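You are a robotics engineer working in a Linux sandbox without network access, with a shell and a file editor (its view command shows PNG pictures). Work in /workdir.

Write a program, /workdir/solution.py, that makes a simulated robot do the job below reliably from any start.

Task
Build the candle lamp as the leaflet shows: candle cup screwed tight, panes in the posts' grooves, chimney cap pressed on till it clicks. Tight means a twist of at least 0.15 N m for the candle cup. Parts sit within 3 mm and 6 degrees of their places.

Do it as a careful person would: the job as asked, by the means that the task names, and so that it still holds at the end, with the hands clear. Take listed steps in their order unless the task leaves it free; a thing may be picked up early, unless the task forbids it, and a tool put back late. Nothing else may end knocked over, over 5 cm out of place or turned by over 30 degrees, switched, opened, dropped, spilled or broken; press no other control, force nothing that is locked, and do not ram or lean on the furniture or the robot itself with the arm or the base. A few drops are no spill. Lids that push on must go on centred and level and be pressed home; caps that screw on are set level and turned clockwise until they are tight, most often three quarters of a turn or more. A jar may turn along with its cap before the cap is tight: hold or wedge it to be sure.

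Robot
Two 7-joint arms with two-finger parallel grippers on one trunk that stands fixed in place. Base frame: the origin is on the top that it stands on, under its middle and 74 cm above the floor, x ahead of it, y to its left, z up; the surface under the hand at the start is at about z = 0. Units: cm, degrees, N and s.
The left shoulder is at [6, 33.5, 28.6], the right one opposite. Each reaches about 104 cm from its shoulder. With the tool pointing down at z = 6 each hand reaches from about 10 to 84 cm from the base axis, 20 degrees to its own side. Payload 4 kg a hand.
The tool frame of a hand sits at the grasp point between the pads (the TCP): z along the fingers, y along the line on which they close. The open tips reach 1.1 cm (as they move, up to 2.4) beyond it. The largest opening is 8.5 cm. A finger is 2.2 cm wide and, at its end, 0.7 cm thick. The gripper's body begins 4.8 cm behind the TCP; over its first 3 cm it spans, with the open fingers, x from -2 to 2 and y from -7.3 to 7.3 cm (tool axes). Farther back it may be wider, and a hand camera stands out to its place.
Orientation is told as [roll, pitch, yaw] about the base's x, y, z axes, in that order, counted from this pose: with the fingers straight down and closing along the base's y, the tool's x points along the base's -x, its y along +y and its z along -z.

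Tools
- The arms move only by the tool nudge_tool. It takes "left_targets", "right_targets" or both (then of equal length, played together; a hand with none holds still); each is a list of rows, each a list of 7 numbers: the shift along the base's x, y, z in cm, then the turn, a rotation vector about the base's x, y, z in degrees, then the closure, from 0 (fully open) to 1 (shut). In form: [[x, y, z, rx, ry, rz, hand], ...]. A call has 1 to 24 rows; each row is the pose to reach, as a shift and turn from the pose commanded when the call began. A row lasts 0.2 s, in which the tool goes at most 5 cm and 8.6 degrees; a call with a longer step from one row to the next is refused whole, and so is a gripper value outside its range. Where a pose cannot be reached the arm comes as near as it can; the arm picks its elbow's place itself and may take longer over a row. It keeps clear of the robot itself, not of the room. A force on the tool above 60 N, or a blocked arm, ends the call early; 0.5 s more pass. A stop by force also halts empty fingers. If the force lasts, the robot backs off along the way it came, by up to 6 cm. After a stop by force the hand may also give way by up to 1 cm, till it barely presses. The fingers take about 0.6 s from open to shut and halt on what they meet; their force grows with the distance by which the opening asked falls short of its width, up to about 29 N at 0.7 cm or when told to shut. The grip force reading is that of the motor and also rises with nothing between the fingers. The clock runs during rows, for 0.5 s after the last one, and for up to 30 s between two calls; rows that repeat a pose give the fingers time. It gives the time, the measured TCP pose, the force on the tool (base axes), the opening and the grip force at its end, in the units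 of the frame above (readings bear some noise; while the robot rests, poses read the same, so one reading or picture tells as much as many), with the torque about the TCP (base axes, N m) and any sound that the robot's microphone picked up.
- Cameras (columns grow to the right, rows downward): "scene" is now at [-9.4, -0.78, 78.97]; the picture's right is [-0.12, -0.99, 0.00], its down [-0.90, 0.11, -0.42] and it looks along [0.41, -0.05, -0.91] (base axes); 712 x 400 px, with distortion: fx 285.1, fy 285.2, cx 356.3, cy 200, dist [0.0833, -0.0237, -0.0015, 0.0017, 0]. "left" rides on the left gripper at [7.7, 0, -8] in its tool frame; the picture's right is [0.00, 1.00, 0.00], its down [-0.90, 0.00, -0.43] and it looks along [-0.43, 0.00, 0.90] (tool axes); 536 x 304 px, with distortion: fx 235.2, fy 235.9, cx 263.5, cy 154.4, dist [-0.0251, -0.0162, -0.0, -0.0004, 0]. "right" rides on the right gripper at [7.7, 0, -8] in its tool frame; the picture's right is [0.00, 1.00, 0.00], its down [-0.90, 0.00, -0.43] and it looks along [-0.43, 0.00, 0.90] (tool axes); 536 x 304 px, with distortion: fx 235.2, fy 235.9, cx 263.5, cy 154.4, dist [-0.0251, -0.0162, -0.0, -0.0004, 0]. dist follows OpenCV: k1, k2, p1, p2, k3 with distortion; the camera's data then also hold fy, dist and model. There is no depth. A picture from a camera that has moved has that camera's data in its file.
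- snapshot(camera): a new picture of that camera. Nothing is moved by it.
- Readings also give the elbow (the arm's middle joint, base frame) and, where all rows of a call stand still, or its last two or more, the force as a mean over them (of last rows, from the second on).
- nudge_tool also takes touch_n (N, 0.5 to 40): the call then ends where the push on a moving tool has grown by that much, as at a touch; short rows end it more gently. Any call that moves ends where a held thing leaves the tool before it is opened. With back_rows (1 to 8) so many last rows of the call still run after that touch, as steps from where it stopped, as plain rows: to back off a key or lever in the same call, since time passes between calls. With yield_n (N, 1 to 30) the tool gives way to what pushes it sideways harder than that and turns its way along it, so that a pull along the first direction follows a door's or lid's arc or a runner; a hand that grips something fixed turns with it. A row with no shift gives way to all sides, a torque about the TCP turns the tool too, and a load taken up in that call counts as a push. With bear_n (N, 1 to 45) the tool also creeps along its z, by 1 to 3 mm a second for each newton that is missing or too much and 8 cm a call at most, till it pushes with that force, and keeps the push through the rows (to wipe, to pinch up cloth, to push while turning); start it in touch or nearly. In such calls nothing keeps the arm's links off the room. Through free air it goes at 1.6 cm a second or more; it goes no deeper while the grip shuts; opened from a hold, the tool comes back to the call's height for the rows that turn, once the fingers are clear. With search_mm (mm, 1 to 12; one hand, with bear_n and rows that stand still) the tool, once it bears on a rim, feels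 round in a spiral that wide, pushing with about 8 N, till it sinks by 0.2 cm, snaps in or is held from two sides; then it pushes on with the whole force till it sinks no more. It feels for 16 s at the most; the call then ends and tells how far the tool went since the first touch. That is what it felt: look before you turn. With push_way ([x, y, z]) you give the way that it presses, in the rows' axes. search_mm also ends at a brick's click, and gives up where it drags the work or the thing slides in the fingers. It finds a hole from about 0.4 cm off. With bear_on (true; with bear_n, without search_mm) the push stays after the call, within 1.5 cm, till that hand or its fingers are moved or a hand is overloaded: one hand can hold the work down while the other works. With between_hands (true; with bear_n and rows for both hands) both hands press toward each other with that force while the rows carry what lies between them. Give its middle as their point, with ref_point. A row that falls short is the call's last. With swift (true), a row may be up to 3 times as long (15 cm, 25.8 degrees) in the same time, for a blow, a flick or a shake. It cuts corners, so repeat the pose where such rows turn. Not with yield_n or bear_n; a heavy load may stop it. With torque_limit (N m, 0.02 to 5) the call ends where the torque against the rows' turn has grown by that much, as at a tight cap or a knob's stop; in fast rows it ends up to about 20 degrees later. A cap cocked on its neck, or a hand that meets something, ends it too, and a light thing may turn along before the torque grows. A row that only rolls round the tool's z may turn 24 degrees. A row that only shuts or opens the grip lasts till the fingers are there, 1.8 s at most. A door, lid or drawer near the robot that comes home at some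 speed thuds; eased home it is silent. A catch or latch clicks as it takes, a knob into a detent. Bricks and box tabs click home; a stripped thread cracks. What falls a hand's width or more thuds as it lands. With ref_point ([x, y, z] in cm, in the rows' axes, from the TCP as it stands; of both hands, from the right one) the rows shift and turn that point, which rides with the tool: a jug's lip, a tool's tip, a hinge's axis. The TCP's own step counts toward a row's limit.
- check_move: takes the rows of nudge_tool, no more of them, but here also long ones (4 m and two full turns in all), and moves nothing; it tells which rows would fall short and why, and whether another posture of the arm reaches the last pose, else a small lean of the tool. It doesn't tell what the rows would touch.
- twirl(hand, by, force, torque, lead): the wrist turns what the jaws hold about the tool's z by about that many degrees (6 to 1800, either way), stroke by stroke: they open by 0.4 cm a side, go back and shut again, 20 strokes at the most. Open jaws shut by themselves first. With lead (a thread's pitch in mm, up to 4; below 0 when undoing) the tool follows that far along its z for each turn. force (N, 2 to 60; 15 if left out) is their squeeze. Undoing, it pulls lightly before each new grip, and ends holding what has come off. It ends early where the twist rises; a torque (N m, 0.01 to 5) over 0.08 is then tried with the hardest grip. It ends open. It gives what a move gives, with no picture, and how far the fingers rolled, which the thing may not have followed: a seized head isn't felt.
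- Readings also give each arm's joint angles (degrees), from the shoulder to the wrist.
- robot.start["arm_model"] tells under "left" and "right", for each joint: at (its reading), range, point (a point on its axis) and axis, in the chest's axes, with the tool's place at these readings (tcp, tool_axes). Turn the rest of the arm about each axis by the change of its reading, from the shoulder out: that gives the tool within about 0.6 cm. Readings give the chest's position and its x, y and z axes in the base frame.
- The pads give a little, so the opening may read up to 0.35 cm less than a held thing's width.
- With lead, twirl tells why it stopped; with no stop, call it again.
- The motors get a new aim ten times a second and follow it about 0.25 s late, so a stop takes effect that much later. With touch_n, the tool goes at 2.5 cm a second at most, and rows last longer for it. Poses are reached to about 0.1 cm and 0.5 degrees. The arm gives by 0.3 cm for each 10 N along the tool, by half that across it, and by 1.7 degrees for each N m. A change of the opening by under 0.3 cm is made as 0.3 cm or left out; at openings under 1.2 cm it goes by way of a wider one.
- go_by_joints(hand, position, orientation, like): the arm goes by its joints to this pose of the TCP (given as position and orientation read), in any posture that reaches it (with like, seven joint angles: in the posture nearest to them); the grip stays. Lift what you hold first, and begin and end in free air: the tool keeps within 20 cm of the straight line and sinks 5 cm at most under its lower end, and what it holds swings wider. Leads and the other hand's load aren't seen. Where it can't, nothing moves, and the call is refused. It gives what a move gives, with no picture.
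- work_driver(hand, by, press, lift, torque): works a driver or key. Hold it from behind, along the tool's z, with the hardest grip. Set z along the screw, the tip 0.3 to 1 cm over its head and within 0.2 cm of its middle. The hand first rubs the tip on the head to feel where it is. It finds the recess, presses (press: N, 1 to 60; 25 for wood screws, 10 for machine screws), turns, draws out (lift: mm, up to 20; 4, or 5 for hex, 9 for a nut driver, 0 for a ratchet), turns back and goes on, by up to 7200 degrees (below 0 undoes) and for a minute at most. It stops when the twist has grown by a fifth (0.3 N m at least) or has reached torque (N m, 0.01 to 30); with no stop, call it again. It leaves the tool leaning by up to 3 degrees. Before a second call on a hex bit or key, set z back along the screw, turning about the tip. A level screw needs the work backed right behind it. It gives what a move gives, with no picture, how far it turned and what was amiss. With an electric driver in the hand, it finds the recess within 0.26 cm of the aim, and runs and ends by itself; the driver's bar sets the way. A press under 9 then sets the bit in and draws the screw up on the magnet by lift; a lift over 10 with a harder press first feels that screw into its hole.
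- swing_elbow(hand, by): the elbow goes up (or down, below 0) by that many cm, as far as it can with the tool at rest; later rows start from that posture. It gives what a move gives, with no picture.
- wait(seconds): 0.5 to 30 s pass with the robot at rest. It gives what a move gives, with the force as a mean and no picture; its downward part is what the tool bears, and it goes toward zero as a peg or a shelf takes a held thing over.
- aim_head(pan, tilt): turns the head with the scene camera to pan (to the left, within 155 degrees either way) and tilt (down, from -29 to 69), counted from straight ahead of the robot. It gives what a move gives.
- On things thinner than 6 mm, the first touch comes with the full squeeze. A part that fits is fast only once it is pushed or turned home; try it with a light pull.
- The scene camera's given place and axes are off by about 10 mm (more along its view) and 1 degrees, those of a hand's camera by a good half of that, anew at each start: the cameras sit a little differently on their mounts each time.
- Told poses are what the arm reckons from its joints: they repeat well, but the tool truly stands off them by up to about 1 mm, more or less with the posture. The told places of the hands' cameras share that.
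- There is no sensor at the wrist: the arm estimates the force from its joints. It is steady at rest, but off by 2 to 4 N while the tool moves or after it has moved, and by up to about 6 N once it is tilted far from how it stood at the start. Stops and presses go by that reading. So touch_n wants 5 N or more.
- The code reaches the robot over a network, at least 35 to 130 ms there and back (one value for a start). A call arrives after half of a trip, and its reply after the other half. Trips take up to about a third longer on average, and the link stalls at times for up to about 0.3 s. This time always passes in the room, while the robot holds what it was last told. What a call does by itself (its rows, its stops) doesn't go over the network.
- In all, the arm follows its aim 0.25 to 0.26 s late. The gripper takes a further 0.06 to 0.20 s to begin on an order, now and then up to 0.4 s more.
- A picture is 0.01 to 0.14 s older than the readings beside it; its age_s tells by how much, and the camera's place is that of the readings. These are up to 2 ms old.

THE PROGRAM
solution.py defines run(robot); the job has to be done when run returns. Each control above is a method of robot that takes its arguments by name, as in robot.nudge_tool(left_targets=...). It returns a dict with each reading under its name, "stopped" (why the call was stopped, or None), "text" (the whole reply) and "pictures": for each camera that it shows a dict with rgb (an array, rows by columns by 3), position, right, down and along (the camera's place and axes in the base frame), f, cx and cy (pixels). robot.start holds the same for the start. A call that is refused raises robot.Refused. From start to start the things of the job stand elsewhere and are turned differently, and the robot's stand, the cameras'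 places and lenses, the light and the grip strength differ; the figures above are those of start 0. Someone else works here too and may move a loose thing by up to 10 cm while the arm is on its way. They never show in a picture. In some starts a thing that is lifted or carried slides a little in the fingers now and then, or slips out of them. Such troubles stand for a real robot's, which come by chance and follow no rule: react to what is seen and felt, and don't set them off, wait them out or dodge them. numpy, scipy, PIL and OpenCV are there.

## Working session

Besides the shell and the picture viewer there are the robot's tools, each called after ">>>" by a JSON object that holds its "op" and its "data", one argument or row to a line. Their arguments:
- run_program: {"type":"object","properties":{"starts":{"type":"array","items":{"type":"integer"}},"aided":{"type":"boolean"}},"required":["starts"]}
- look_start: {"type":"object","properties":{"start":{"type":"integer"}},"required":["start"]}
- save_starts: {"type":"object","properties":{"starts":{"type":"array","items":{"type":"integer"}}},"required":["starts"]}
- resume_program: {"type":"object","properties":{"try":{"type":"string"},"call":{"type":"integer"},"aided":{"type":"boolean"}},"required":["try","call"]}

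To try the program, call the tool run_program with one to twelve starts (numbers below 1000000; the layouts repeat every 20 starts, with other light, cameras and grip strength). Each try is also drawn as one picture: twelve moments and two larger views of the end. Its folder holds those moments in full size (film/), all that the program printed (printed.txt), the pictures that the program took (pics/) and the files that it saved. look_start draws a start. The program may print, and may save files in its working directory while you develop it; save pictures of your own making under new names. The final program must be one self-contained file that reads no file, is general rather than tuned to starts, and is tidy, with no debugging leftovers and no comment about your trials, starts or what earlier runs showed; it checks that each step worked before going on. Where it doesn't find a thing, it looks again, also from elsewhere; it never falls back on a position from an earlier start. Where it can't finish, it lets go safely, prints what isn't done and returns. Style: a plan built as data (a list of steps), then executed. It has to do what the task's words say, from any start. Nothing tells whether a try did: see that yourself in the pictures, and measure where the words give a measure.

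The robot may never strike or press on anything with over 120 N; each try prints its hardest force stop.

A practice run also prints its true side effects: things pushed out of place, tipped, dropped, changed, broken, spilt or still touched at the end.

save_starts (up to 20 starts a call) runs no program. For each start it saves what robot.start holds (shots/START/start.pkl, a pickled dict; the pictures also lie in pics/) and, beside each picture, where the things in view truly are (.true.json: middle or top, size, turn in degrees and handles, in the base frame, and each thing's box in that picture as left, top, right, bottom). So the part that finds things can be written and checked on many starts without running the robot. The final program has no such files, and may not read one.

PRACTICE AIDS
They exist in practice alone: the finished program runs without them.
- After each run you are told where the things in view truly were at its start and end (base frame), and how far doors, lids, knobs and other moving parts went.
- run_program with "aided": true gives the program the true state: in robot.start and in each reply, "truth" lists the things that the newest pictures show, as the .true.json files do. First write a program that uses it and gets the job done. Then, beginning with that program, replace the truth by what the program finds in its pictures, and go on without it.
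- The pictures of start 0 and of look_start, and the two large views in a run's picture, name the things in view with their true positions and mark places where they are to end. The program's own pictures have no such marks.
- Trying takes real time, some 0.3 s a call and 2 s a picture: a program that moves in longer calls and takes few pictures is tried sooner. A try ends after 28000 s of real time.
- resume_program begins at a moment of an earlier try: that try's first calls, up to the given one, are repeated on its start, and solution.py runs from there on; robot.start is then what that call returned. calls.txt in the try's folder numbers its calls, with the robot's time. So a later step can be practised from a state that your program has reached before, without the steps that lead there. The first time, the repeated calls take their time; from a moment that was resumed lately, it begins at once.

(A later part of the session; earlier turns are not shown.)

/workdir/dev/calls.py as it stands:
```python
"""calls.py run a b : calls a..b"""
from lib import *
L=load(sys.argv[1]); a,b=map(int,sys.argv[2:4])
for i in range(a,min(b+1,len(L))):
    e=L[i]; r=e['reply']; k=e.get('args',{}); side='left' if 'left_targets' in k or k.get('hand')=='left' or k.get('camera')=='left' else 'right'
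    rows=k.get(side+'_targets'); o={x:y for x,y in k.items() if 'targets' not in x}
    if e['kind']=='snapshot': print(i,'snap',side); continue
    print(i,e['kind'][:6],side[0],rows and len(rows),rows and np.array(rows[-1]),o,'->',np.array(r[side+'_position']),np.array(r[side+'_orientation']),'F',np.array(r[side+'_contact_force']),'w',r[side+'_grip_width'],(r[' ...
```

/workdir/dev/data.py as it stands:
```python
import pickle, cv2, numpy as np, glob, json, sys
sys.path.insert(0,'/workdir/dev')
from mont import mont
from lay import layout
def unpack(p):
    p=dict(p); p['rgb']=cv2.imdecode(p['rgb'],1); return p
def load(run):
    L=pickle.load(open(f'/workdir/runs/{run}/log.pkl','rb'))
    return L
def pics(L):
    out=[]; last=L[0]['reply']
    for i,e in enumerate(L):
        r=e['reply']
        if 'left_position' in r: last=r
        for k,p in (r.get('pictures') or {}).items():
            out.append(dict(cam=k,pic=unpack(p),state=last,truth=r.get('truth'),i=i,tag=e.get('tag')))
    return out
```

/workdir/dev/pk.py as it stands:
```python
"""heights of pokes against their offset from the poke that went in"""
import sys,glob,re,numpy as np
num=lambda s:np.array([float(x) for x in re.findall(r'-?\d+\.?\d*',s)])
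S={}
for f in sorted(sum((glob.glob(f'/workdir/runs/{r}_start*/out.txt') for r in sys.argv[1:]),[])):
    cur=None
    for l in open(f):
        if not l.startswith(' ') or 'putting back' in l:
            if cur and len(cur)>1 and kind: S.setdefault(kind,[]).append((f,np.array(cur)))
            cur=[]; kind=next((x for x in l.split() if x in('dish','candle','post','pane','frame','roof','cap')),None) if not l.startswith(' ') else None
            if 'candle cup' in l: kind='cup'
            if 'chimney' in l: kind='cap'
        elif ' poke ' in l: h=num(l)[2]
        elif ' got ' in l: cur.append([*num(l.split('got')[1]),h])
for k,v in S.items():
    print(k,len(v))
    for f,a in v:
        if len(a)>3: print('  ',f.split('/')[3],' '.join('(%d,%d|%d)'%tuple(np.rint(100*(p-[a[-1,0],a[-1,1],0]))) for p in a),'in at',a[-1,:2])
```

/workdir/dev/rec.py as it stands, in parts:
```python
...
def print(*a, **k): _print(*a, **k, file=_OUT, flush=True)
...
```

```bash
cd /workdir && python3 dev/pk.py 022 024 | cut -c1-700
```

```text
candle 11
   022_start10 (19,8|140) (6,7|136) (7,13|140) (13,0|141) (15,5|138) (6,11|139) (16,12|141) (0,0|0) in at [-0.09 -0.1 ]
   022_start13 (12,-13|142) (-1,-3|116) (8,-16|140) (15,-8|139) (13,-10|138) (-3,-5|129) (10,-17|140) (6,-1|139) (0,-21|139) (20,-6|139) (0,0|1) in at [-0.06  0.09]
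   022_start19 (-1,-8|127) (-4,7|137) (9,0|133) (-4,-3|131) (0,0|-2) in at [0.01 0.01]
   022_start6 (-6,2|132) (-22,-4|141) (-3,-2|129) (-10,3|131) (-15,6|138) (-5,0|131) (-12,-11|137) (0,0|-1) in at [ 0.08 -0.  ]
   024_start27 (-1,2|135) (-4,13|139) (1,2|131) (8,4|135) (0,0|-1) in at [ 0.02 -0.05]
   024_start30 (11,3|136) (16,13|135) (9,12|135) (1,15|135) (0,0|-5) in at [-0.09 -0.1 ]
post 28
   022_start0 (6,8|99) (12,-5|105) (14,2|84) (0,0|0) in at [-0.09 -0.03]
   022_start13 (-1,2|98) (-5,3|88) (-6,-3|101) (-4,6|100) (0,0|0) in at [ 0.05 -0.02]
   022_start13 (20,6|109) (7,-2|100) (7,9|108) (0,0|0) in at [-0.08 -0.02]
   022_start19 (2,-5|97) (4,1|101) (13,2|107) (6,-12|96) (2,-3|94) (5,-1|100) (21,-5|107) (16,5|108) (9,-12|100) (8,5|102) (0,0|-3) in at [-0.09  0.01]
   022_start19 (3,0|111) (8,11|121) (5,-5|113) (-1,-1|112) (6,4|114) (16,7|121) (5,-1|113) (6,7|115) (0,0|11) in at [-0.07 -0.04]
   022_start2 (9,-3|99) (9,-5|100) (-6,-10|107) (6,-22|111) (8,-3|85) (5,-7|99) (5,-7|100) (-2,-18|110) (3,-4|98) (10,-16|109) (-14,-6|108) (8,0|100) (4,-2|99) (5,-22|109) (-12,-18|108) (10,-9|102) (-1,-5|99) (0,-25|110) (0,0|-1) in at [-0.02  0.08]
   022_start2 (9,14|117) (2,-2|126) (-7,3|126) (6,0|123) (4,7|124) (2,-3|123) (-2,14|117) (-8,2|124) (13,4|123) (-11,9|124) (9,14|112) (9,2|124) (-5,1|125) (6,18|111) (-5,8|124) (2,-9|124) (8,11|120) (-10,-5|124) (-3,17|114) (-17,11|124) (12,-8|124) (18,6|125) (0,0|125) in at [ 0.01 -0.05]
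   022_start2 (3,-16|125) (-3,-2|117) (-6,-11|126) (2,2|114) (5,-3|114) (-7,-13|127) (0,0|16) in at [0.02 0.04]
   022_start8 (12,-8|99) (10,-4|99) (4,-10|102) (0,0|0) in at [-0.05  0.02]
   024_start23 (-38,6|106) (-26,3|102) (-34,-5|102) (-27,-2|102) (-28,-4|101) (-29,11|98) (-14,12|99) (-19,2|96) (-10,-4|93) (-10,-14|94) (0,2|89) (-4,-2|82) (0,0|74) in at [ 0.29 -0.01]
   024_start32 (-9,-6|191) (-16,-21|196) (-12,-16|195) (-16,-7|196) (-4,-12|193) (-7,-17|194) (-22,-18|195) (0,0|84) in at [0.12 0.13]
   024_start32 (9,-2|120) (-3,-7|120) (4,-5|117) (-3,-15|122) (0,0|11) in at [-0.01  0.06]
   024_start32 (-7,-1|111) (-14,3|111) (-11,13|113) (1,2|109) (3,4|109) (-3,9|111) (-16,4|110) (-7,20|111) (-20,13|109) (-12,-16|110) (5,17|109) (-25,1|110) (-10,-6|108) (-4,17|108) (-18,26|109) (-11,-2|109) (-5,-5|109) (-11,4|106) (-8,6|107) (-5,9|108) (-17,11|108) (-3,17|109) (-16,2|107) (0,0|106) in at [ 0.09 -0.07]
   024_start32 (-9,-2|109) (-10,2|112) (-3,-8|111) (-3,1|109) (-17,-9|108) (-11,15|108) (-23,9|109) (-3,9|108) (6,4|108) (-13,-5|109) (-11,2|108) (6,-9|109) (-8,-11|109) (-26,7|107) (-19,0|108) (5,16|105) (-9,4|108) (-5,-1|106) (-13,-9|106) (-17,0|107) (-4,-4|107) (-2,9|107) (-21,14|105) (0,0|106) in at [0.08 0.  ]
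   024_start32 (-1,5|101) (-14,8|113) (-4,-7|103) (0,0|3) in at [ 0.1  -0.04]
   024_start34 (-3,50|111) (-11,56|121) (-3,49|112) (-6,59|107) (-16,76|103) (-2,38|90) (0,0|76) in at [ 0.08 -0.63]
   024_start39 (-3,4|-68) (-3,6|-70) (-4,5|-71) (-2,2|-67) (-2,2|-70) (-3,4|-67) (-5,4|-71) (-7,3|-72) (-7,5|-70) (-6,5|-73) (-1,3|-70) (-5,1|-71) (-3,1|-71) (-4,2|-69) (-5,2|-74) (-2,5|-71) (-4,4|-66) (-3,4|-73) (-6,3|-74) (-3,2|-73) (-1,1|-70) (-3,3|-66) (-3,0|-72) (0,0|-63) in at [ 0.   -0.06]
pane 13
   024_start27 (1,-22|302) (5,-15|303) (3,-14|299) (-7,-17|300) (13,-21|300) (5,-10|300) (12,-7|299) (-7,-5|298) (5,-27|497) (14,-9|322) (-8,-27|323) (0,0|321) in at [-0.04  0.16]
   024_start29 (17,2|1151) (14,7|1153) (6,-3|1152) (2,9|1154) (0,0|3) in at [-0.01 -0.02]
   024_start30 (13,5|96) (6,5|126) (17,10|1151) (-6,-6|277) (0,0|142) in at [-0.11 -0.06]
   024_start30 (25,9|1151) (8,7|1152) (15,8|1148) (4,-5|0) (16,4|1152) (13,6|1152) (-2,-4|1) (0,1|1) (18,10|1257) (-2,-2|-1) (4,-1|1) (0,0|1) in at [-0.12 -0.05]
   024_start30 (8,9|1258) (5,5|1261) (-3,14|1154) (-8,-3|1) (-6,3|3) (1,10|1171) (-2,0|38) (-5,4|38) (-8,-2|38) (0,0|79) in at [-0.04 -0.06]
   024_start30 (32,3|1258) (14,7|1259) (30,6|1259) (26,-1|1255) (30,7|1259) (16,-3|1257) (24,15|1257) (17,4|1257) (30,-10|1257) (38,17|1258) (22,16|1258) (42,1|1256) (19,-14|1255) (21,12|1257) (3,15|1151) (-10,-9|0) (31,3|1257) (27,4|1258) (23,12|1255) (25,3|1258) (0,0|97) in at [-0.25 -0.05]
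   024_start30 (-1,3|-6) (0,3|-4) (-4,4|-2) (1,3|-2) (-4,-1|-1) (0,0|-1) in at [-0.01 -0.07]
   024_start30 (8,11|-1) (6,10|-2) (1,-3|0) (4,2|2) (-1,1|42) (0,0|42) in at [-0.07 -0.09]
   024_start32 (18,-4|1198) (8,-6|1198) (4,-1|1198) (0,0|48) in at [-0.02  0.03]
frame 3
   022_start19 (-8,-5|108) (4,-15|-3) (-5,-1|104) (3,-9|-1) (0,0|49) in at [-0.02  0.11]
cap 2
cup 1
   024_start31 (-2,14|78) (10,18|79) (7,7|80) (7,19|78) (14,13|79) (1,22|78) (17,28|79) (0,0|-3) in at [-0.07 -0.15]
roof 1
   024_start37 (-4,-1|87) (6,-4|80) (8,-6|82) (9,-1|80) (11,-4|79) (11,6|81) (13,-5|83) (1,-19|90) (9,0|80) (10,2|81) (15,0|78) (23,-3|80) (18,-15|87) (25,6|94) (11,6|97) (0,-11|92) (0,0|12) in at [-0.07  0.05]
```

```bash
cd /workdir && cat dev/t4.py dev/t1.py; cut -c1-300 runs/011_start1/printed.txt | head -80
```

```text
def run(robot):
    L=Arm2(robot,'left'); A=Arm2(robot,'right')
    L.jump([30,50,40.],Rz(180)@R0)
    posts=[x for x in A.last['truth'] if x['name']=='grooved post']
    F=np.array(tr(A,'foot')['centre'][:2]); print(F,posts)
    # corner (sx,sy) needs post yaw: (-,-):0  (+,-):90  (+,+):180  (-,+):-90
    jobs=[(0,(-1,-1),0,180),(1,(1,1),180,180),(2,(1,-1),90,180),(3,(-1,1),-90,-90)]
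    for i,(sx,sy),ty,gy in jobs:
        P=posts[i]; xy=P['centre'][:2]; py=P['yaw']
        dy=wrap(ty-py); y0=py+90*round((gy-py)/90)
        if abs(wrap(y0+dy-40))<25: y0+=90
        A.go(g=G(3.6)); A.to(xy+[19],y0); A.shot(f'p{i}pre'); P=pn(A,'post',xy); xy=P['centre'][:2]
        A.go(xy+[12.6],hold=1); A.st('at'); extra(A.go(g=1.)); A.st('grip'); A.shot(f'p{i}grip'); pn(A,'post',xy)
        extra(A.by([0,0,3],step=1)); A.st('lift')
        F=np.array(tr(A,'foot')['centre'][:2]) if tr(A,'foot') else F
        T=F+4.1*np.array([sx,sy])
        A.to([T[0],T[1],15.],y0+dy); A.shot(f'p{i}over'); x=pn(A,'post',T); f=pn(A,'foot',F)
        T=np.array(f['centre'][:2])+4.1*np.array([sx,sy])
        c=T-np.array(x['centre'][:2])+A.P[:2]
        for off in ([(.25,0),(.15,0),(.1,0),(0,0)],[(0,.2),(0,.15),(0,.1),(0,0)],[(.3,.3)],[(0,0)])[i]:
            A.go([c[0]+off[0],c[1]+off[1],13.8])
            rep=A.go([c[0]+off[0],c[1]+off[1],11.9],step=.2,touch_n=7); A.st(f'down {off}'); extra(rep)
            if i==2:
                rep=A.go(bear_n=8,search_mm=5,hold=2); A.st('search'); extra(rep)
            if A.p[2]<12.7: break
        A.shot(f'p{i}in'); pn(A,'post',T); pn(A,'foot',F)
        if i==0:
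            rep=A.by([0,0,-1],step=.2,touch_n=25); A.st('push'); extra(rep)
            rep=A.by([0,0,1],step=.2,touch_n=7); A.st('pull'); extra(rep); A.shot('pull'); pn(A,'post',T); pn(A,'foot',F)
            rep=A.by([0,0,-1.5],step=.2,touch_n=7); A.st('push'); extra(rep)
        A.go(g=G(3.6)); A.by([0,0,6]); A.shot(f'p{i}done'); pn(A,'post',T); pn(A,'foot',F)
def run(robot):
    L=Arm(robot,'left'); A=Arm(robot,'right')
    jump(L,np.array([30,50,35.]),Rz(180)@R0)
    F=tr(A,'foot')['centre'][:2]; d=tr(A,'dish')['centre'][:2]; c=tr(A,'cup')['centre'][:2]
    pick(A,d,.12+tip(4.5),0,4.5,'dish'); ptr(A,'dish')
    slide(A,F,0,8); fine(A,np.array(F+[6.2]),R0); A.shot('dish_over'); A.st()
    rep=A.rel((0,0,-2.2),n=11,touch_n=6); A.st('down'); extra(rep)
    rep=A.rel(bear_n=8,search_mm=4,hold=2); A.st('search'); extra(rep)
    A.rel(g=G(5.7)); A.rel((0,0,6),n=2); A.shot('dish_on'); ptr(A,'dish','foot')
    view(A,'cupa',c+[2],13,0,64.5); view(A,'cupb',c+[2],13,0,89);view(A,'cupc',c+[2],13,-60,45)
    c=tr(A,'cup')['centre'][:2]
    pick(A,c,1.3+tip(2.6),-20,2.7,'cup'); ptr(A,'cup')
    slide(A,F,0,18); fine(A,np.array(F+[7.6]),R0); A.shot('cup_over'); A.st()
    rep=A.rel((0,0,-1.8),n=12,touch_n=6); A.st('down'); extra(rep)
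    rep=A.rel(bear_n=8,search_mm=4,hold=2); A.st('search'); extra(rep); A.shot('cup_on');ptr(A,'cup','foot')
jump [32. -7. 58. 92.  6. 91. 26.] [33.9, -9.6, 59.1, 93.7, 8.1, 91.1, 24.9] [ 0.   -0.02  0.  ] 9.4 None
[29.5  0.6] [{'name': 'grooved post', 'centre': [18.2, 12.5, 8.2], 'size': [1.8, 1.8, 13.7], 'yaw': 92.0, 'tilt': 0, 'foot_top_z': [1.3, 15.0]}, {'name': 'grooved post', 'centre': [23.1, 16.7, 8.2], 'size': [1.8, 1.8, 13.7], 'yaw': -178.0, 'tilt': 0, 'foot_top_z': [1.3, 15.0]}, {'name': 'grooved pos
   NEWKEY 'left_mean force' [1.42, -1.12, -0.21]
   NEWKEY 'right_mean force' [0.02, 0.06, 0.01]
   NEWKEY "right joints allow a turn about the tool's z of" [360.0, -40.0]
jump [ 62.  24. -20.  78.   8.  79. -80.] [62.9, 24.2, -18.7, 78.3, 7.9, 78.8, -79.7] [ 0.04 -0.04  0.03] 11.6 None
      grooved post [18.2, 12.5, 8.2] 92.0 0 [1.3, 15.0]
at t 25.0 [18.14 12.48 12.59] [0.2, 0.1, -178.1] w 3.58 F [-2.4 -0.1  1.1] T [ 0.29 -0.43  0.05] gf 0.2 stop None {}
grip t 26.2 [18.19 12.49 12.61] [0.1, 0.2, -178.1] w 1.79 F [-1.9  0.5  1.3] T [ 0.15 -0.38  0.07] gf 38.5 stop None {}
      grooved post [18.2, 12.4, 8.2] 92.0 0 [1.3, 15.0]
lift t 27.5 [18.16 12.53 15.64] [0.1, 0.1, -178.1] w 1.79 F [-0.9 -1.   1.4] T [ 0.34 -0.16  0.03] gf 37.7 stop None {}
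      grooved post [25.3, -3.6, 10.5] 0.0 0 [3.6, 17.3]
      lamp foot [29.5, 0.6, 1.7] -90.0 0 [0.0, 3.3]
   NEWKEY 'stopped in row 6 (right hand)' "the force on the tool changed by as much as was asked; the commanded pose now lies on the row's line, as far along as the tool got"
down (0.25, 0) t 35.9 [25.74 -3.42 13.3 ] [0.0, 0.2, 90.0] w 1.79 F [-0.4 -0.6  3.3] T [0.24 0.1  0.13] gf 37.6 stop stopped in row 6 (right hand): the force on the tool changed by as much as was asked; the commanded pose now lies on the row's line, as far along as the tool got {}
    >> ["stopped in row 6 (right hand): the force on the tool changed by as much as was asked; the commanded pose now lies on the row's line, as far along as the tool got"]
down (0.15, 0) t 38.5 [25.65 -3.43 13.3 ] [0.1, 0.2, 90.0] w 1.79 F [-0.9  0.4  1.7] T [-0.06 -0.2   0.2 ] gf 37.9 stop stopped in row 6 (right hand): the force on the tool changed by as much as was asked; the commanded pose now lies on the row's line, as far along as the tool got {}
    >> ["stopped in row 6 (right hand): the force on the tool changed by as much as was asked; the commanded pose now lies on the row's line, as far along as the tool got"]
   NEWKEY 'stopped in row 5 (right hand)' "the force on the tool changed by as much as was asked; the commanded pose now lies on the row's line, as far along as the tool got"
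down (0.1, 0) t 40.9 [25.65 -3.31 13.32] [0.0, 0.2, 90.0] w 1.79 F [-1.4  2.1  1.7] T [-0.3  -0.26  0.24] gf 37.5 stop stopped in row 5 (right hand): the force on the tool changed by as much as was asked; the commanded pose now lies on the row's line, as far along as the tool got {}
    >> ["stopped in row 5 (right hand): the force on the tool changed by as much as was asked; the commanded pose now lies on the row's line, as far along as the tool got"]
down (0, 0) t 43.5 [25.45 -3.4  13.18] [0.0, 0.2, 90.0] w 1.79 F [-2.2  0.4  0.2] T [ 0.07 -0.34  0.03] gf 37.5 stop stopped in row 6 (right hand): the force on the tool changed by as much as was asked; the commanded pose now lies on the row's line, as far along as the tool got {}
    >> ["stopped in row 6 (right hand): the force on the tool changed by as much as was asked; the commanded pose now lies on the row's line, as far along as the tool got"]
      grooved post [25.4, -3.4, 8.7] 0.0 0 [1.9, 15.6]
      lamp foot [29.5, 0.6, 1.7] -90.0 0 [0.0, 3.3]
push t 45.2 [25.47 -3.41 12.21] [0.0, 0.1, 90.0] w 1.79 F [-2.   1.3  3.4] T [ 0.14 -0.36  0.21] gf 37.8 stop None {}
pull t 46.8 [25.43 -3.47 13.22] [0.0, 0.1, 90.0] w 1.79 F [-2.4  0.4 -0.5] T [ 0.09 -0.54 -0.22] gf 37.5 stop None {}
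      grooved post [25.4, -3.5, 8.8] 0.0 0 [1.9, 15.6]
      lamp foot [29.5, 0.6, 1.7] -90.0 0 [0.0, 3.3]
   NEWKEY 'stopped in row 8 (right hand)' "the force on the tool changed by as much as was asked; the commanded pose now lies on the row's line, as far along as the tool got"
push t 49.2 [25.42 -3.43 12.21] [0.0, 0.2, 90.0] w 1.79 F [-3.2 -0.4  0.5] T [ 0.1  -0.37  0.18] gf 37.8 stop stopped in row 8 (right hand): the force on the tool changed by as much as was asked; the commanded pose now lies on the row's line, as far along as the tool got {}
    >> ["stopped in row 8 (right hand): the force on the tool changed by as much as was asked; the commanded pose now lies on the row's line, as far along as the tool got"]
      grooved post [25.4, -3.5, 7.8] 0.0 0 [0.9, 14.6]
      lamp foot [29.5, 0.6, 1.7] -90.0 0 [0.0, 3.3]
      grooved post [23.1, 16.6, 8.2] -178.0 0 [1.3, 15.0]
at t 58.9 [23.16 16.55 12.62] [-0.1, -0.2, -178.0] w 3.58 F [-0.4  0.5  2. ] T [ 0.06 -0.21  0.05] gf 0.0 stop None {}
grip t 59.8 [23.16 16.55 12.61] [-0.2, -0.2, -178.0] w 1.79 F [-0.3  0.7  2. ] T [ 0.07 -0.2   0.07] gf 38.4 stop None {}
      grooved post [23.1, 16.5, 8.2] -178.0 0 [1.3, 15.0]
lift t 61.1 [23.15 16.56 15.61] [-0.2, -0.2, -178.0] w 1.79 F [-2.1 -0.8 -0.6] T [ 0.25 -0.41 -0.24] gf 38.3 stop None {}
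      grooved post [33.6, 4.7, 10.5] -180.0 0 [3.7, 17.4]
      lamp foot [29.5, 0.6, 1.7] -90.0 0 [0.0, 3.3]
down (0, 0.2) t 70.3 [33.68  4.96 13.32] [0.3, -0.2, -180.0] w 1.79 F [0.  0.  2.5] T [-0.09 -0.05  0.13] gf 37.9 stop stopped in row 6 (right hand): the force on the tool changed by as much as was asked; the commanded pose now lies on the row's line, as far along as the tool got {}
    >> ["stopped in row 6 (right hand): the force on the tool changed by as much as was asked; the commanded pose now lies on the row's line, as far along as the tool got"]
down (0, 0.15) t 73.7 [33.61  4.8  12.2 ] [0.2, -0.2, -179.9] w 1.79 F [-1.9 -1.2  6.4] T [ 0.17 -0.12  0.09] gf 37.6 stop None {}
      grooved post [33.5, 4.8, 7.8] -180.0 0 [0.9, 14.6]
      lamp foot [29.5, 0.6, 1.7] -90.0 0 [0.0, 3.3]
      grooved post [33.5, 4.7, 7.8] -180.0 0 [0.9, 14.6]
      lamp foot [29.5, 0.6, 1.7] -90.0 0 [0.0, 3.3]
      grooved post [28.2, 12.8, 8.2] 92.0 0 [1.3, 15.0]
at t 83.5 [28.12 12.66 12.56] [-0.3, -0.2, -178.0] w 3.58 F [0.1 0.8 1.4] T [-0.16 -0.05 -0.02] gf 0.0 stop None {}
grip t 84.7 [28.24 12.68 12.61] [-0.4, -0.1, -178.0] w 1.79 F [-0.1  0.7  1.9] T [-0.05 -0.22  0.11] gf 38.3 stop None {}
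      grooved post [28.2, 12.7, 8.2] 92.0 1 [1.3, 15.0]
lift t 86.0 [28.17 12.69 15.58] [-0.4, -0.2, -178.0] w 1.79 F [-1.1 -0.3  0.7] T [ 0.17 -0.3  -0.2 ] gf 37.8 stop None {}
      grooved post [33.5, -3.5, 10.5] 90.0 1 [3.6, 17.3]
      lamp foot [29.5, 0.6, 1.7] -90.0 0 [0.0, 3.3]
down (0.3, 0.3) t 93.9 [33.91 -3.22 13.28] [-0.4, 0.1, 179.9] w 1.79 F [-1.4 -1.3  1.8] T [ 0.44 -0.24  0.03] gf 37.3 stop stopped in row 5 (right hand): the force on the tool changed by as much as was asked; the commanded pose now lies on the row's line, as far along as the tool got {}
    >> ["stopped in row 5 (right hand): the force on the tool changed by as much as was asked; the commanded pose now lies on the row's line, as far along as the tool got"]
   NEWKEY 'the right tool went since the first touch' [0.24, 0.61, -0.16]
search t 111.1 [34.2  -2.56 13.12] [-0.5, -0.1, -179.5] w 1.79 F [-4.7  0.8  8.3] T [-0.04 -0.29 -0.1 ] gf 37.1 stop None {}
    >> ['the right tool went since the first touch: [0.24, 0.61, -0.16]']
      grooved post [34.3, -2.6, 8.9] 91.0 4 [2.0, 15.8]
      lamp foot [29.6, 0.9, 1.7] -89.0 0 [0.0, 3.3]
      grooved post [31.2, -2.6, 6.6] 91.0 47 [1.2, 12.0]
      lamp foot [29.6, 0.9, 1.7] -89.0 0 [0.0, 3.3]
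      grooved post [33.1, 16.9, 8.2] 92.0 0 [1.3, 15.0]
at t 121.6 [33.17 16.81 12.21] [0.1, 0.1, -88.3] w 3.58 F [-2.3  0.2  0.8] T [ 0.14 -0.48  0.09] gf 0.0 stop None {}
grip t 122.8 [33.17 16.81 12.24] [0.0, 0.2, -88.3] w 1.79 F [-2.3  0.3  0.9] T [ 0.13 -0.45  0.08] gf 37.7 stop None {}
      grooved post [33.1, 16.9, 8.2] 92.0 0 [1.3, 15.0]
lift t 124.1 [33.2  16.88 15.29] [0.1, 0.2, -88.3] w 1.79 F [-0.6 -0.3  0.3] T [ 0.15 -0.16 -0.14] gf 37.9 stop None {}
      grooved post [25.6, 4.8, 10.6] -90.0 0 [3.7, 17.4]
      lamp foot [29.6, 0.9, 1.7] -89.0 0 [0.0, 3.3]
down (0, 0) t 135.7 [25.49  5.09 12.88] [0.3, 0.1, 90.0] w 1.79 F [-0.7 -0.5  3. ] T [ 0.28 -0.2   0.22] gf 37.3 stop stopped in row 6 (right hand): the force on the tool changed by as much as was asked; the commanded pose now lies on the row's line, as far along as the tool got {}
    >> ["stopped in row 6 (right hand): the force on the tool changed by as much as was asked; the commanded pose now lies on the row's line, as far along as the tool got"]
      grooved post [25.5, 5.0, 8.8] -90.0 0 [1.9, 15.6]
      lamp foot [29.6, 0.9, 1.7] -89.0 0 [0.0, 3.3]
      grooved post [25.4, 4.9, 7.8] -89.0 0 [0.9, 14.6]
      lamp foot [29.6, 0.9, 1.7] -89.0 0 [0.0, 3.3]
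```

```bash
cd /workdir && grep -h "^pane" runs/02[24]_start*/out.txt | awk '{print $6,$7,$(NF-2),$(NF-3)}' | sort | uniq -c | sort -k1nr | head -5; for d in runs/02[24]_start*; do echo "$d"; grep -v "^   grooves" $d/out.txt | awk '/^pane/{p=1; print; next} /^[a-zA-Z]/{p=0} p&&/push/{print prev2; print} {prev2=prev; prev=$0}' | head -14 | cut -c1-110; done | head -150
```

```text
      1 left 0.0 0. 113.3
      1 left 0.0 0. 113.54
      1 left 0.0 0. 76.78
      1 left 0.0 0. 83.84
      1 left 0.0 0. 84.04
runs/022_start0
pane 1 in the grooves left 1.3 [ 24.94 -23.43  11.13  76.82   0.    -0.76] 445.1
pane 2 in the grooves right 1.8 [  39.6   -26.86   11.13 -103.48    0.      1.11] 482.2
   poke [-0.07  0.05  0.28] [-2.9 -0.7  5.7]
   push [-0.06  0.05  0.28] [-0.1  0.8  2.4]
pane 3 in the grooves left 3.7 [ 34.6  -25.69  11.13  76.76   0.    -1.19] 525.5
pane 4 in the grooves left 0.0 [ 30.23 -24.6   11.13  76.78   0.     1.05] 573.5
runs/022_start10
runs/022_start13
pane 1 in the grooves right 1.2 [ 23.83 -52.78  11.13 -89.85   0.     0.49] 457.0
pane 2 in the grooves right 1.8 [ 38.77 -52.71  11.13  90.49   0.    -0.91] 491.2
pane 3 in the grooves right 4.2 [ 33.78 -52.71  11.13  90.38  -0.    -0.9 ] 524.6
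pane 4 in the grooves right 0.0 [ 29.16 -52.73  11.13  90.22  -0.     1.24] 559.6
runs/022_start19
pane 1 in the grooves left 4.5 [ 29.17  28.63  11.13 -90.33   0.    -1.18] 470.4
pane 2 in the grooves left 1.7 [33.85 28.65 11.13 89.87  0.   -1.17] 509.3
pane 3 in the grooves left 0.2 [38.83 28.67 11.13 89.8   0.   -1.02] 543.1
pane 4 in the grooves right 3.2 [ 23.78  28.48  11.08 -89.96  23.99   1.25] 577.4
runs/022_start2
pane 1 in the grooves right 9.2 [ 44.4  -12.07  11.05  86.7  -31.99  -1.18] 717.0
pane 2 in the grooves left 1.7 [ 29.51 -10.69  11.13  86.3    0.    -0.96] 758.4
pane 3 in the grooves left 4.1 [ 39.47 -11.44  11.13  86.42   0.    -0.79] 796.8
pane 4 in the grooves left 0.0 [ 34.88 -11.18  11.13  86.35   0.     1.38] 830.6
   poke [ 0.05 -0.04  0.49] [ 0.1 -0.6  3.1]
   push [ 0.09 -0.04  0.49] [ 0.3 -1.7  0.6]
runs/022_start4
pane 1 in the grooves left 5.8 [ 31.27 -21.48  11.12 113.46  -8.     1.47] 384.9
   poke [0.04 0.04 0.98] [0.4 1.2 4.6]
   push [0.05 0.   0.97] [-0.3  1.4  2. ]
pane 2 in the grooves left 0.0 [ 26.29 -23.51  11.13 113.3    0.    -0.51] 423.0
pane 3 in the grooves left 4.1 [ 40.06 -17.53  11.13 113.76   0.    -1.08] 457.7
pane 4 in the grooves left 0.0 [ 35.44 -19.56  11.13 113.54   0.    -0.86] 492.2
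runs/022_start6
pane 1 in the grooves left 1.1 [ 24.88 -20.21  11.13  84.13   0.    -0.69] 486.8
   poke [ 0.02 -0.02  0.52] [-0.5  2.2  2.4]
   push [0.04 0.   0.52] [0.4 2.7 1.1]
pane 2 in the grooves left 4.3 [ 34.83 -21.22  11.13  83.92   0.    -0.91] 528.0
pane 3 in the grooves left 0.0 [ 30.24 -20.69  11.13  84.04   0.     1.18] 561.6
pane 4 in the grooves left 0.0 [ 39.74 -21.76  11.13  83.84   0.    -0.98] 595.0
runs/022_start8
pane 1 in the grooves left 4.4 [ 27.95 -20.76  11.13  86.69   0.     1.03] 385.9
pane 2 in the grooves right 3.7 [ 37.62 -21.05  11.11 -93.57 -16.     1.11] 422.1
pane 3 in the grooves left 0.0 [ 22.6  -20.5   11.13  86.65   0.    -0.79] 461.7
pane 4 in the grooves left 0.0 [ 32.65 -20.94  11.13  87.29   0.    -1.16] 500.2
runs/024_start23
runs/024_start27
pane 1 in the grooves left 1.5 [ 24.76 -25.83  11.13  97.56   0.    -1.03] 477.8
pane 1 in the grooves right 4.0 [ 24.76 -25.6   11.11 -82.92 -16.     1.07] 495.6
pane 1 in the grooves left 4.4 [ 30.15 -25.26  11.13  97.99   0.     1.21] 767.6
pane 1 in the grooves right 4.4 [ 30.07 -25.14  11.13 -82.09   0.    -1.21] 779.8
pane 1 in the grooves right 4.4 [ 30.05 -25.2   11.13  97.91   0.     1.21] 793.4
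pane 1 in the grooves left 8.4 [ 30.09 -25.24  11.13  97.73   0.     1.21] 805.2
pane 1 in the grooves right 2.6 [ 39.63 -23.82  11.13  97.87  -8.    -1.07] 817.5
runs/024_start29
pane 1 in the grooves right 2.8 [ 33.2  -19.86  11.12 -85.98  -8.     1.18] 451.0
pane 2 in the grooves left 0.1 [ 38.15 -19.56  11.13  94.23   0.    -1.13] 489.3
   poke [ 0.09 -0.05  0.46] [-0.3 -0.1  2.1]
   push [-0.04 -0.05  0.45] [ 0.4 -1.2  0.6]
pane 3 in the grooves left 1.1 [ 28.61 -20.24  11.13  94.67   0.     1.18] 535.3
pane 4 in the grooves left 0.0 [ 23.24 -20.63  11.13  94.14   0.    -0.72] 570.5
runs/024_start30
pane 1 in the grooves right 1.8 [ 38.84 -51.2   11.13 -89.88   0.     1.15] 391.9
   poke [ 0.01 -0.02  1.03] [0.  2.6 4. ]
   push [ 0.04 -0.07  0.75] [ 0.4  0.9 -0.1]
pane 2 in the grooves right 4.4 [ 29.28 -51.24  11.13  89.82   0.     1.26] 450.6
   poke [-0.    0.01  0.96] [-1.   2.2  4.6]
   push [-0.01 -0.01  0.01] [-0.9  0.5  2.4]
   poke [-0.06  0.01  1.26] [-2.5  1.8  3.6]
   push [0.01 0.01 0.02] [0.2 0.  2.1]
   poke [-0.14 -0.01  1.42] [-2.3  0.5  4.8]
   push [-0.16 -0.08  0.84] [-2.5 -0.1  1.3]
pane 3 in the grooves right 0.0 [ 33.81 -51.21  11.13  90.02   0.    -1.07] 553.0
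pane 3 in the grooves right 3.4 [ 23.72 -51.45  11.08  90.34 -24.    -0.9 ] 782.8
   poke [-0.05 -0.05  0.38] [-2.7  0.   6. ]
   push [-0.05 -0.09  0.36] [-0.4  0.8  2.5]
runs/024_start31
runs/024_start32
pane 1 in the grooves right 3.9 [ 32.11 -20.19  11.11 -92.8  -16.     1.  ] 1113.4
   poke [0.08 0.07 0.48] [-0.9 -0.1  4.1]
   push [-0.09  0.08  0.48] [-0.7 -0.1  2.1]
pane 2 in the grooves left 0.0 [ 37.06 -20.66  11.13  86.8    0.    -0.71] 1174.8
pane 3 in the grooves left 1.1 [ 27.59 -20.11  11.13  87.29   0.     1.18] 1213.2
pane 4 in the grooves left 0.1 [ 22.2  -19.86  11.13  87.09   0.    -0.83] 1248.1
runs/024_start34
runs/024_start35
runs/024_start36
pane 1 in the grooves left 1.7 [ 29.14 -15.66  11.13  87.17   0.    -1.06] 400.6
pane 2 in the grooves left 4.4 [ 34.51 -15.99  11.13  87.45   0.     1.12] 436.9
pane 3 in the grooves left 1.6 [ 39.13 -16.18  11.13  87.42   0.    -1.06] 471.9
pane 4 in the grooves left 17.8 [ 44.16 -16.37  11.13  87.38   0.    -1.19] 505.8
runs/024_start37
pane 1 in the grooves left 4.1 [ 25.1  -20.3   11.13  91.26   0.    -0.76] 372.0
   poke [-0.07  0.01  0.62] [0.7 1.7 3.5]
   push [-0.08 -0.08  0.6 ] [0.6 2.9 0.5]
pane 2 in the grooves left 0.0 [ 30.15 -20.16  11.13  91.38   0.    -0.97] 411.1
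pane 3 in the grooves left 1.8 [ 15.12 -20.48  11.13  91.01   0.    -0.64] 445.6
pane 4 in the grooves left 0.2 [ 20.54 -20.4   11.13  90.94   0.     1.46] 481.2
runs/024_start38
runs/024_start39
pane 1 in the grooves left 4.4 [ 29.21  28.67  11.13 -90.12   0.    -0.98] 715.1
pane 2 in the grooves left 1.7 [33.75 28.42 11.13 90.75  0.   -1.32] 755.0
pane 3 in the grooves left 0.2 [38.75 28.59 11.13 90.9   0.   -1.18] 789.0
pane 4 in the grooves left 3.4 [ 23.76  28.11  11.08  91.27 -23.99  -1.35] 823.4
```

```bash
cd /workdir/dev && python3 sh.py 024_start30 "pane 2" 1.6 4 | cut -c1-200
```

```text
233 pane rack 0.65 est [ 31.4  -51.21   1.4 ] tilt 0.0 true None
236 pane 0.79 est [ 29.07 -51.08   6.85] tilt 1.0 true ([29.1, -51.3, 6.9], [1.2, 12.5], -90.0, 1)
239 foot 0.59 est [ 30.   -36.73   1.65] tilt 0.0 true ([30.0, -36.8, 1.7], [0.0, 3.3], -89.0, 0)
249 foot 0.4 est [ 30.57 -37.18   1.65] tilt 0.0 true ([30.6, -37.3, 1.7], [0.0, 3.3], -82.0, 0)
252 foot 0.6 est [ 30.6  -37.17   1.65] tilt 0.0 true ([30.6, -37.3, 1.7], [0.0, 3.3], -82.0, 0)
260 foot 0.33 est [ 30.77 -37.55   1.65] tilt 0.0 true ([31.3, -37.7, 1.7], [0.0, 3.3], -75.0, 0)
263 foot 0.56 est [ 31.25 -37.53   1.65] tilt 0.0 true ([31.3, -37.7, 1.7], [0.0, 3.3], -75.0, 0)
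280 foot 0.46 est [ 31.52 -37.65   1.65] tilt 0.0 true ([31.5, -37.8, 1.7], [0.0, 3.3], -72.0, 0)
283 pane 0.55 est [ 35.34 -36.53   7.69] tilt 0.6 true ([35.2, -36.8, 7.7], [2.0, 13.3], -78.0, 0)
```

View /tmp/z.png

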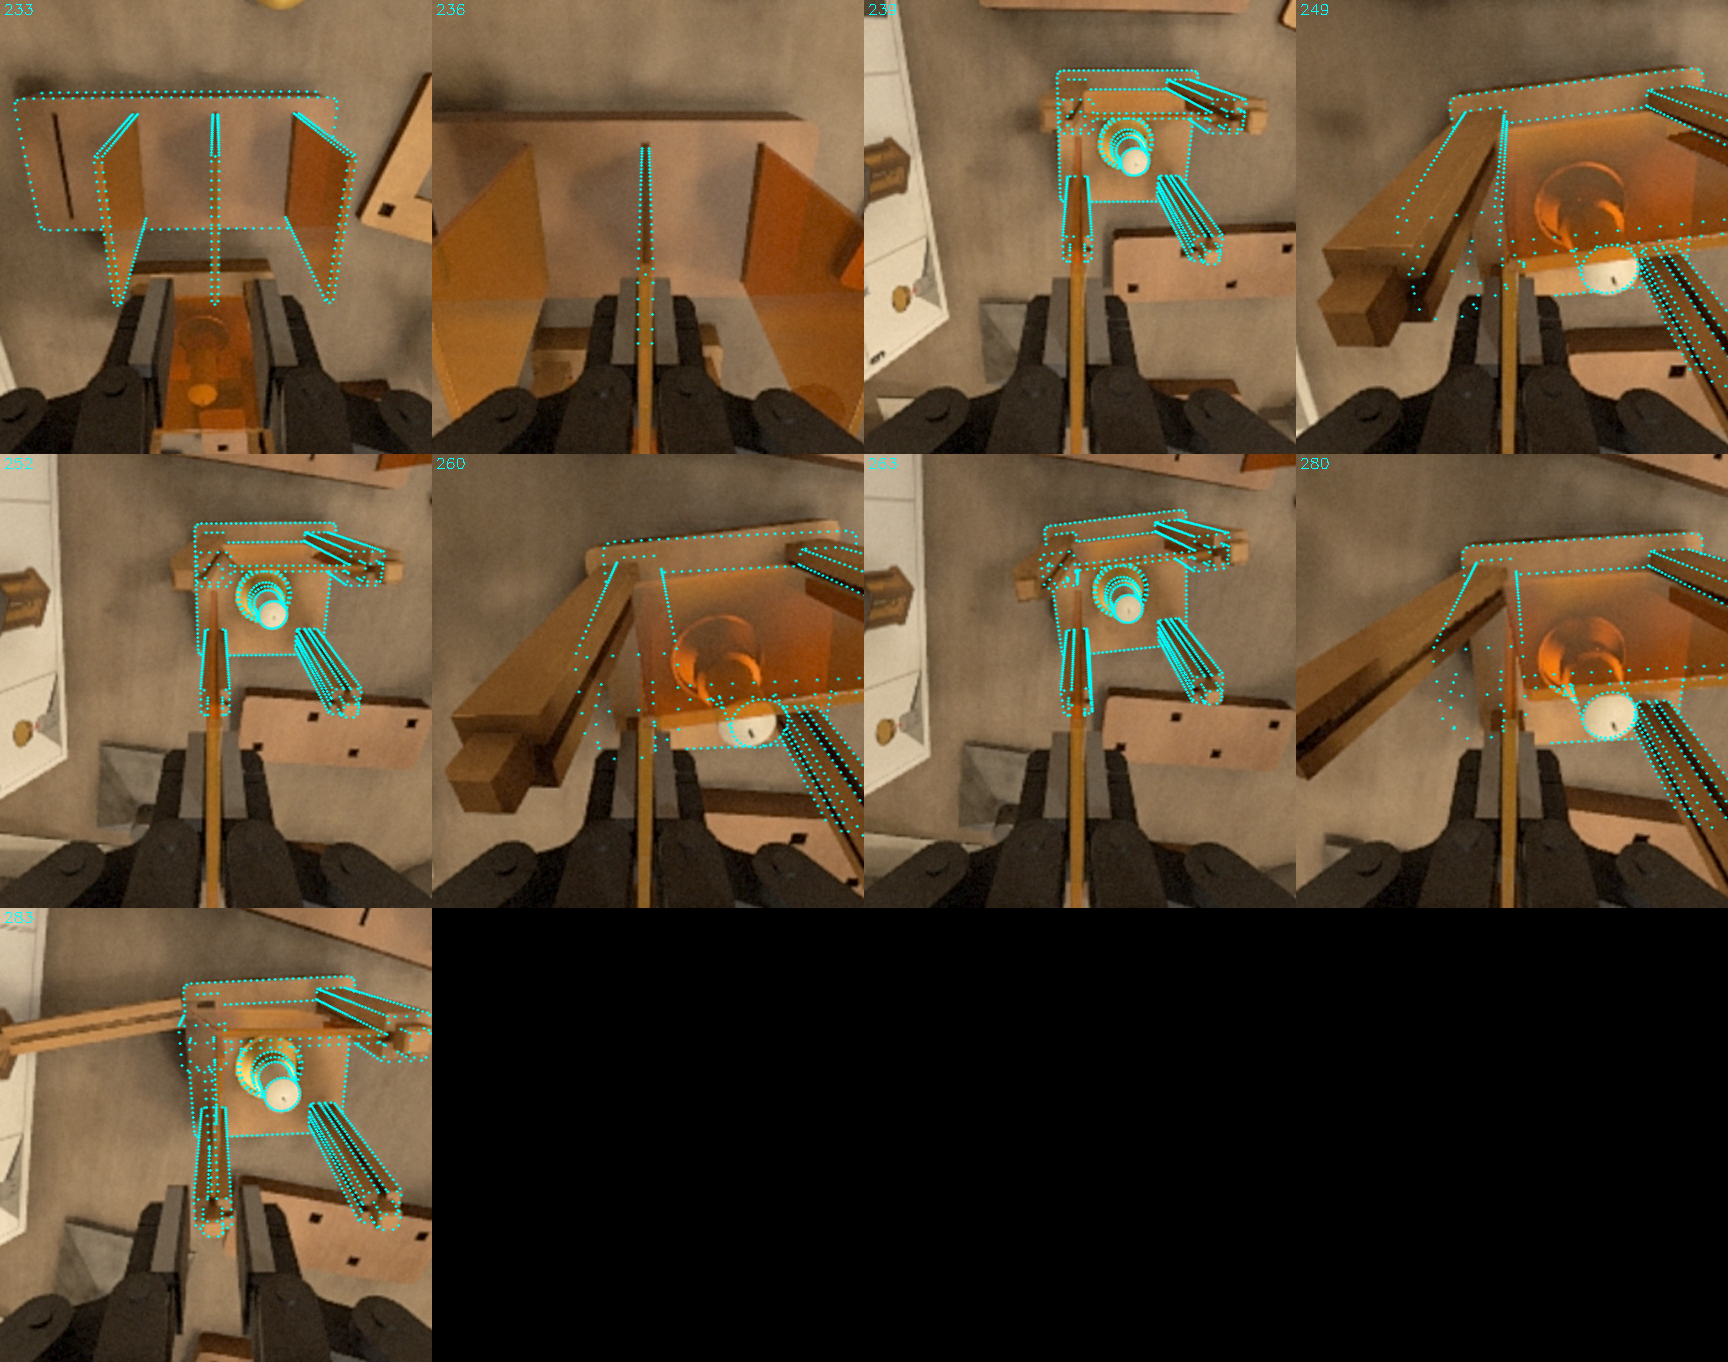

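```bash
cd /workdir/dev && python3 sh.py 024_start30 "pane 1" 2.2 3 | cut -c1-200; python3 - <<'E'
from lib import *
L=load('024_start30')
idx=[i for i,e in enumerate(L) if e.get('tag','').startswith('pane 1')]
print(idx[0],idx[-1])
for i in idx:
    if L[i]['kind']=='snapshot':
        print(i,[(t['name'][:7],t['centre'],t['yaw'],t['tilt']) for t in L[i]['reply']['truth'] if t['name'] in('grooved post','amber pane','lamp foot') and abs(t['centre'][1]+37)<8])
E
python3 calls.py 024_start30 207 232 | cut -c1-220
```

```text
206 pane rack 0.68 est [ 31.47 -51.23   1.4 ] tilt 0.0 true None
209 pane 0.67 est [ 38.98 -51.46   6.85] tilt 0.9 true ([38.9, -51.3, 6.9], [1.2, 12.5], -90.0, 1)
212 foot 0.68 est [ 30.01 -36.73   1.65] tilt 0.0 true ([30.0, -36.8, 1.7], [0.0, 3.3], -89.0, 0)
228 foot 0.61 est [ 29.97 -36.75   1.65] tilt 0.0 true ([30.0, -36.8, 1.7], [0.0, 3.3], -89.0, 0)
231 pane 0.66 est [ 29.99 -40.9    7.89] tilt 0.5 true ([30.2, -40.9, 8.4], [2.7, 14.1], -179.0, 0)
203 231
206 [('lamp fo', [30.0, -36.8, 1.7], -89.0, 0), ('grooved', [25.9, -41.0, 7.8], 2.0, 0), ('grooved', [25.8, -32.8, 7.8], -89.0, 0), ('grooved', [34.0, -32.7, 7.8], -179.0, 0), ('grooved', [34.1, -40.8, 7.8], 91.0, 0)]
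209 [('lamp fo', [30.0, -36.8, 1.7], -89.0, 0), ('grooved', [25.9, -41.0, 7.8], 2.0, 0), ('grooved', [25.8, -32.8, 7.8], -89.0, 0), ('grooved', [34.0, -32.7, 7.8], -179.0, 0), ('grooved', [34.1, -40.8, 7.8], 91.0, 0)]
212 [('lamp fo', [30.0, -36.8, 1.7], -89.0, 0), ('grooved', [25.9, -41.0, 7.8], 2.0, 0), ('grooved', [25.8, -32.8, 7.8], -89.0, 0), ('grooved', [34.0, -32.7, 7.8], -179.0, 0), ('grooved', [34.1, -40.8, 7.8], 91.0, 0), ('amber p', [30.2, -40.7, 22.2], -179.0, 1)]
228 [('lamp fo', [30.0, -36.8, 1.7], -89.0, 0), ('grooved', [25.3, -41.0, 7.8], 2.0, 6), ('grooved', [25.8, -32.8, 7.8], -89.0, 0), ('grooved', [34.0, -32.7, 7.8], -179.0, 0), ('grooved', [34.9, -40.8, 7.8], 91.0, 7), ('amber p', [30.3, -40.8, 8.4], -179.0, 0)]
231 [('lamp fo', [30.0, -36.8, 1.7], -89.0, 0), ('grooved', [25.4, -41.0, 7.8], 1.0, 5), ('grooved', [25.8, -32.8, 7.8], -89.0, 0), ('grooved', [34.0, -32.7, 7.8], -179.0, 0), ('grooved', [34.7, -40.8, 7.8], 91.0, 5), ('amber p', [30.2, -40.9, 8.4], -179.0, 0)]
207 nudge_ r 10 [ 0.21 -0.03 -8.   -0.    0.   -0.13  0.71] {'touch_n': 12} -> [ 38.82 -51.21  11.03] [  0.8   0.1 -90.1] F [1.3 0.1 1. ] w 2.48  pane 1 i
208 nudge_ r 1 [0. 0. 0. 0. 0. 0. 1.] {} -> [ 38.85 -51.21  11.04] [  0.9   0.1 -90. ] F [2.3 0.2 0.9] w 0.27  pane 1 i
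209 snap right
210 nudge_ r 3 [0. 0. 3. 0. 0. 0. 1.] {} -> [ 38.84 -51.23  14.1 ] [  0.8   0.1 -90.1] F [-0.1  0.9  0.4] w 0.27  pane 1 i
211 nudge_ r 18 [ -8.58  10.45  12.31   0.97   0.83 -88.99   1.  ] {} -> [ 30.32 -40.75  26.41] [  -0.6    0.3 -179.2] F [-0.6  0.8 -1.1] w 0.27  pane 1 i
212 snap right
213 nudge_ r 3 [ 0.02  0.01 -0.1  -0.    0.   -0.1   1.  ] {} -> [ 30.3  -40.74  26.25] [  -0.2    0.  -179.2] F [ 0.4 -0.1 -0.3] w 0.27  pane 1 i
214 nudge_ r 24 [ 0.    0.   -3.02  0.   -0.   -0.    1.  ] {'touch_n': 6} -> [ 30.32 -40.81  23.33] [  -0.2    0.  -179.2] F [1.8 1.  1.4] w 0.27  pane 1 i
215 nudge_ r 3 [ 0.    0.   -0.38  0.    0.    0.    1.  ] {'touch_n': 6} -> [ 30.33 -40.81  23.33] [  -0.2    0.  -179.2] F [0.7 0.5 1.7] w 0.27 stopped in row 3 (right hand): the force on the tool changed by as muc pan
216 nudge_ r 1 [ 0.    0.   -0.15  0.    0.    0.    1.  ] {} -> [ 30.34 -40.82  23.32] [  -0.2   -0.1 -179.2] F [0.6 0.5 3.8] w 0.27  pane 1 i
217 nudge_ r 4 [0.03 0.05 2.66 0.   0.   0.   1.  ] {} -> [ 30.33 -40.68  25.83] [  -0.1    0.  -179.2] F [ 0.2  0.8 -0.9] w 0.27  pane 1 i
218 nudge_ r 23 [ 0.   0.  -2.9  0.   0.   0.   1. ] {'touch_n': 6} -> [ 30.35 -40.71  23.38] [  -0.2    0.1 -179.2] F [0.9 2.  1. ] w 0.27 stopped in row 23 (right hand): the force on the tool changed by as mu pane 1 i
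219 nudge_ r 1 [ 0.    0.   -0.15  0.    0.    0.    1.  ] {} -> [ 30.35 -40.71  23.38] [  -0.1    0.2 -179.2] F [0.  2.6 3.6] w 0.27  pane 1 i
220 nudge_ r 4 [ 0.01 -0.11  2.61  0.    0.    0.    1.  ] {} -> [ 30.33 -40.85  25.83] [  -0.2    0.1 -179.2] F [ 0.   2.5 -1.2] w 0.27  pane 1 i
221 nudge_ r 23 [ 0.   0.  -2.9  0.   0.   0.   1. ] {'touch_n': 6} -> [ 30.37 -40.84  23.28] [  -0.2    0.  -179.2] F [0.4 1.5 1. ] w 0.27 stopped in row 23 (right hand): the force on the tool changed by as mu pane 1 i
222 nudge_ r 1 [ 0.    0.   -0.15  0.    0.    0.    1.  ] {} -> [ 30.39 -40.86  23.18] [  -0.2    0.  -179.2] F [-0.6  1.2  1.1] w 0.27  pane 1 i
223 nudge_ r 2 [ 0.    0.   -0.19  0.    0.    0.    1.  ] {'touch_n': 7} -> [ 30.33 -40.82  22.98] [  -0.1    0.1 -179.2] F [0.1 0.1 0.9] w 0.27  pane 1 i
224 nudge_ r 21 [ 0.   0.  -9.3  0.   0.   0.   1. ] {'touch_n': 6} -> [ 30.36 -40.86  13.68] [  -0.2    0.1 -179.2] F [0.  0.3 0.9] w 0.27  pane 1 i
225 nudge_ r 20 [ 0.   0.  -2.5  0.   0.   0.   1. ] {'touch_n': 6} -> [ 30.36 -40.85  12.88] [  -0.2    0.1 -179.2] F [0.4 2.5 1.4] w 0.27 stopped in row 9 (right hand): the force on the tool changed by as muc pane 1 i
226 nudge_ r 1 [ 0.    0.   -0.15  0.    0.    0.    1.  ] {} -> [ 30.37 -40.85  12.87] [  -0.2    0.  -179.2] F [0.  2.6 4. ] w 0.27  pane 1 i
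227 nudge_ r 8 [ 0.    0.   -1.53  0.    0.    0.    1.  ] {'touch_n': 11} -> [ 30.36 -40.84  12.59] [  -0.1    0.  -179.2] F [ 0.4  0.9 -0.1] w 0.27 stopped in row 5 (right hand): the force on the tool changed by as muc
228 snap right
229 nudge_ r 1 [0.   0.   0.   0.   0.   0.   0.82] {} -> [ 30.36 -40.84  12.59] [  -0.1    0.  -179.2] F [ 0.3  1.1 -0.1] w 1.47  pane 1 i
230 nudge_ r 4 [-0.01 -0.    8.    0.    0.    0.    0.82] {} -> [ 30.3  -40.82  20.64] [  -0.1    0.1 -179.3] F [ 0.8  0.6 -0.5] w 1.47  pane 1 i
231 snap right
232 nudge_ r 12 [ -0.89 -10.41  -1.46  -0.92   1.07 -91.07   0.71] {} -> [ 29.44 -51.28  19.14] [ 1.1  0.  89.6] F [0.4 1.3 1.4] w 2.48  pane 2 i
```

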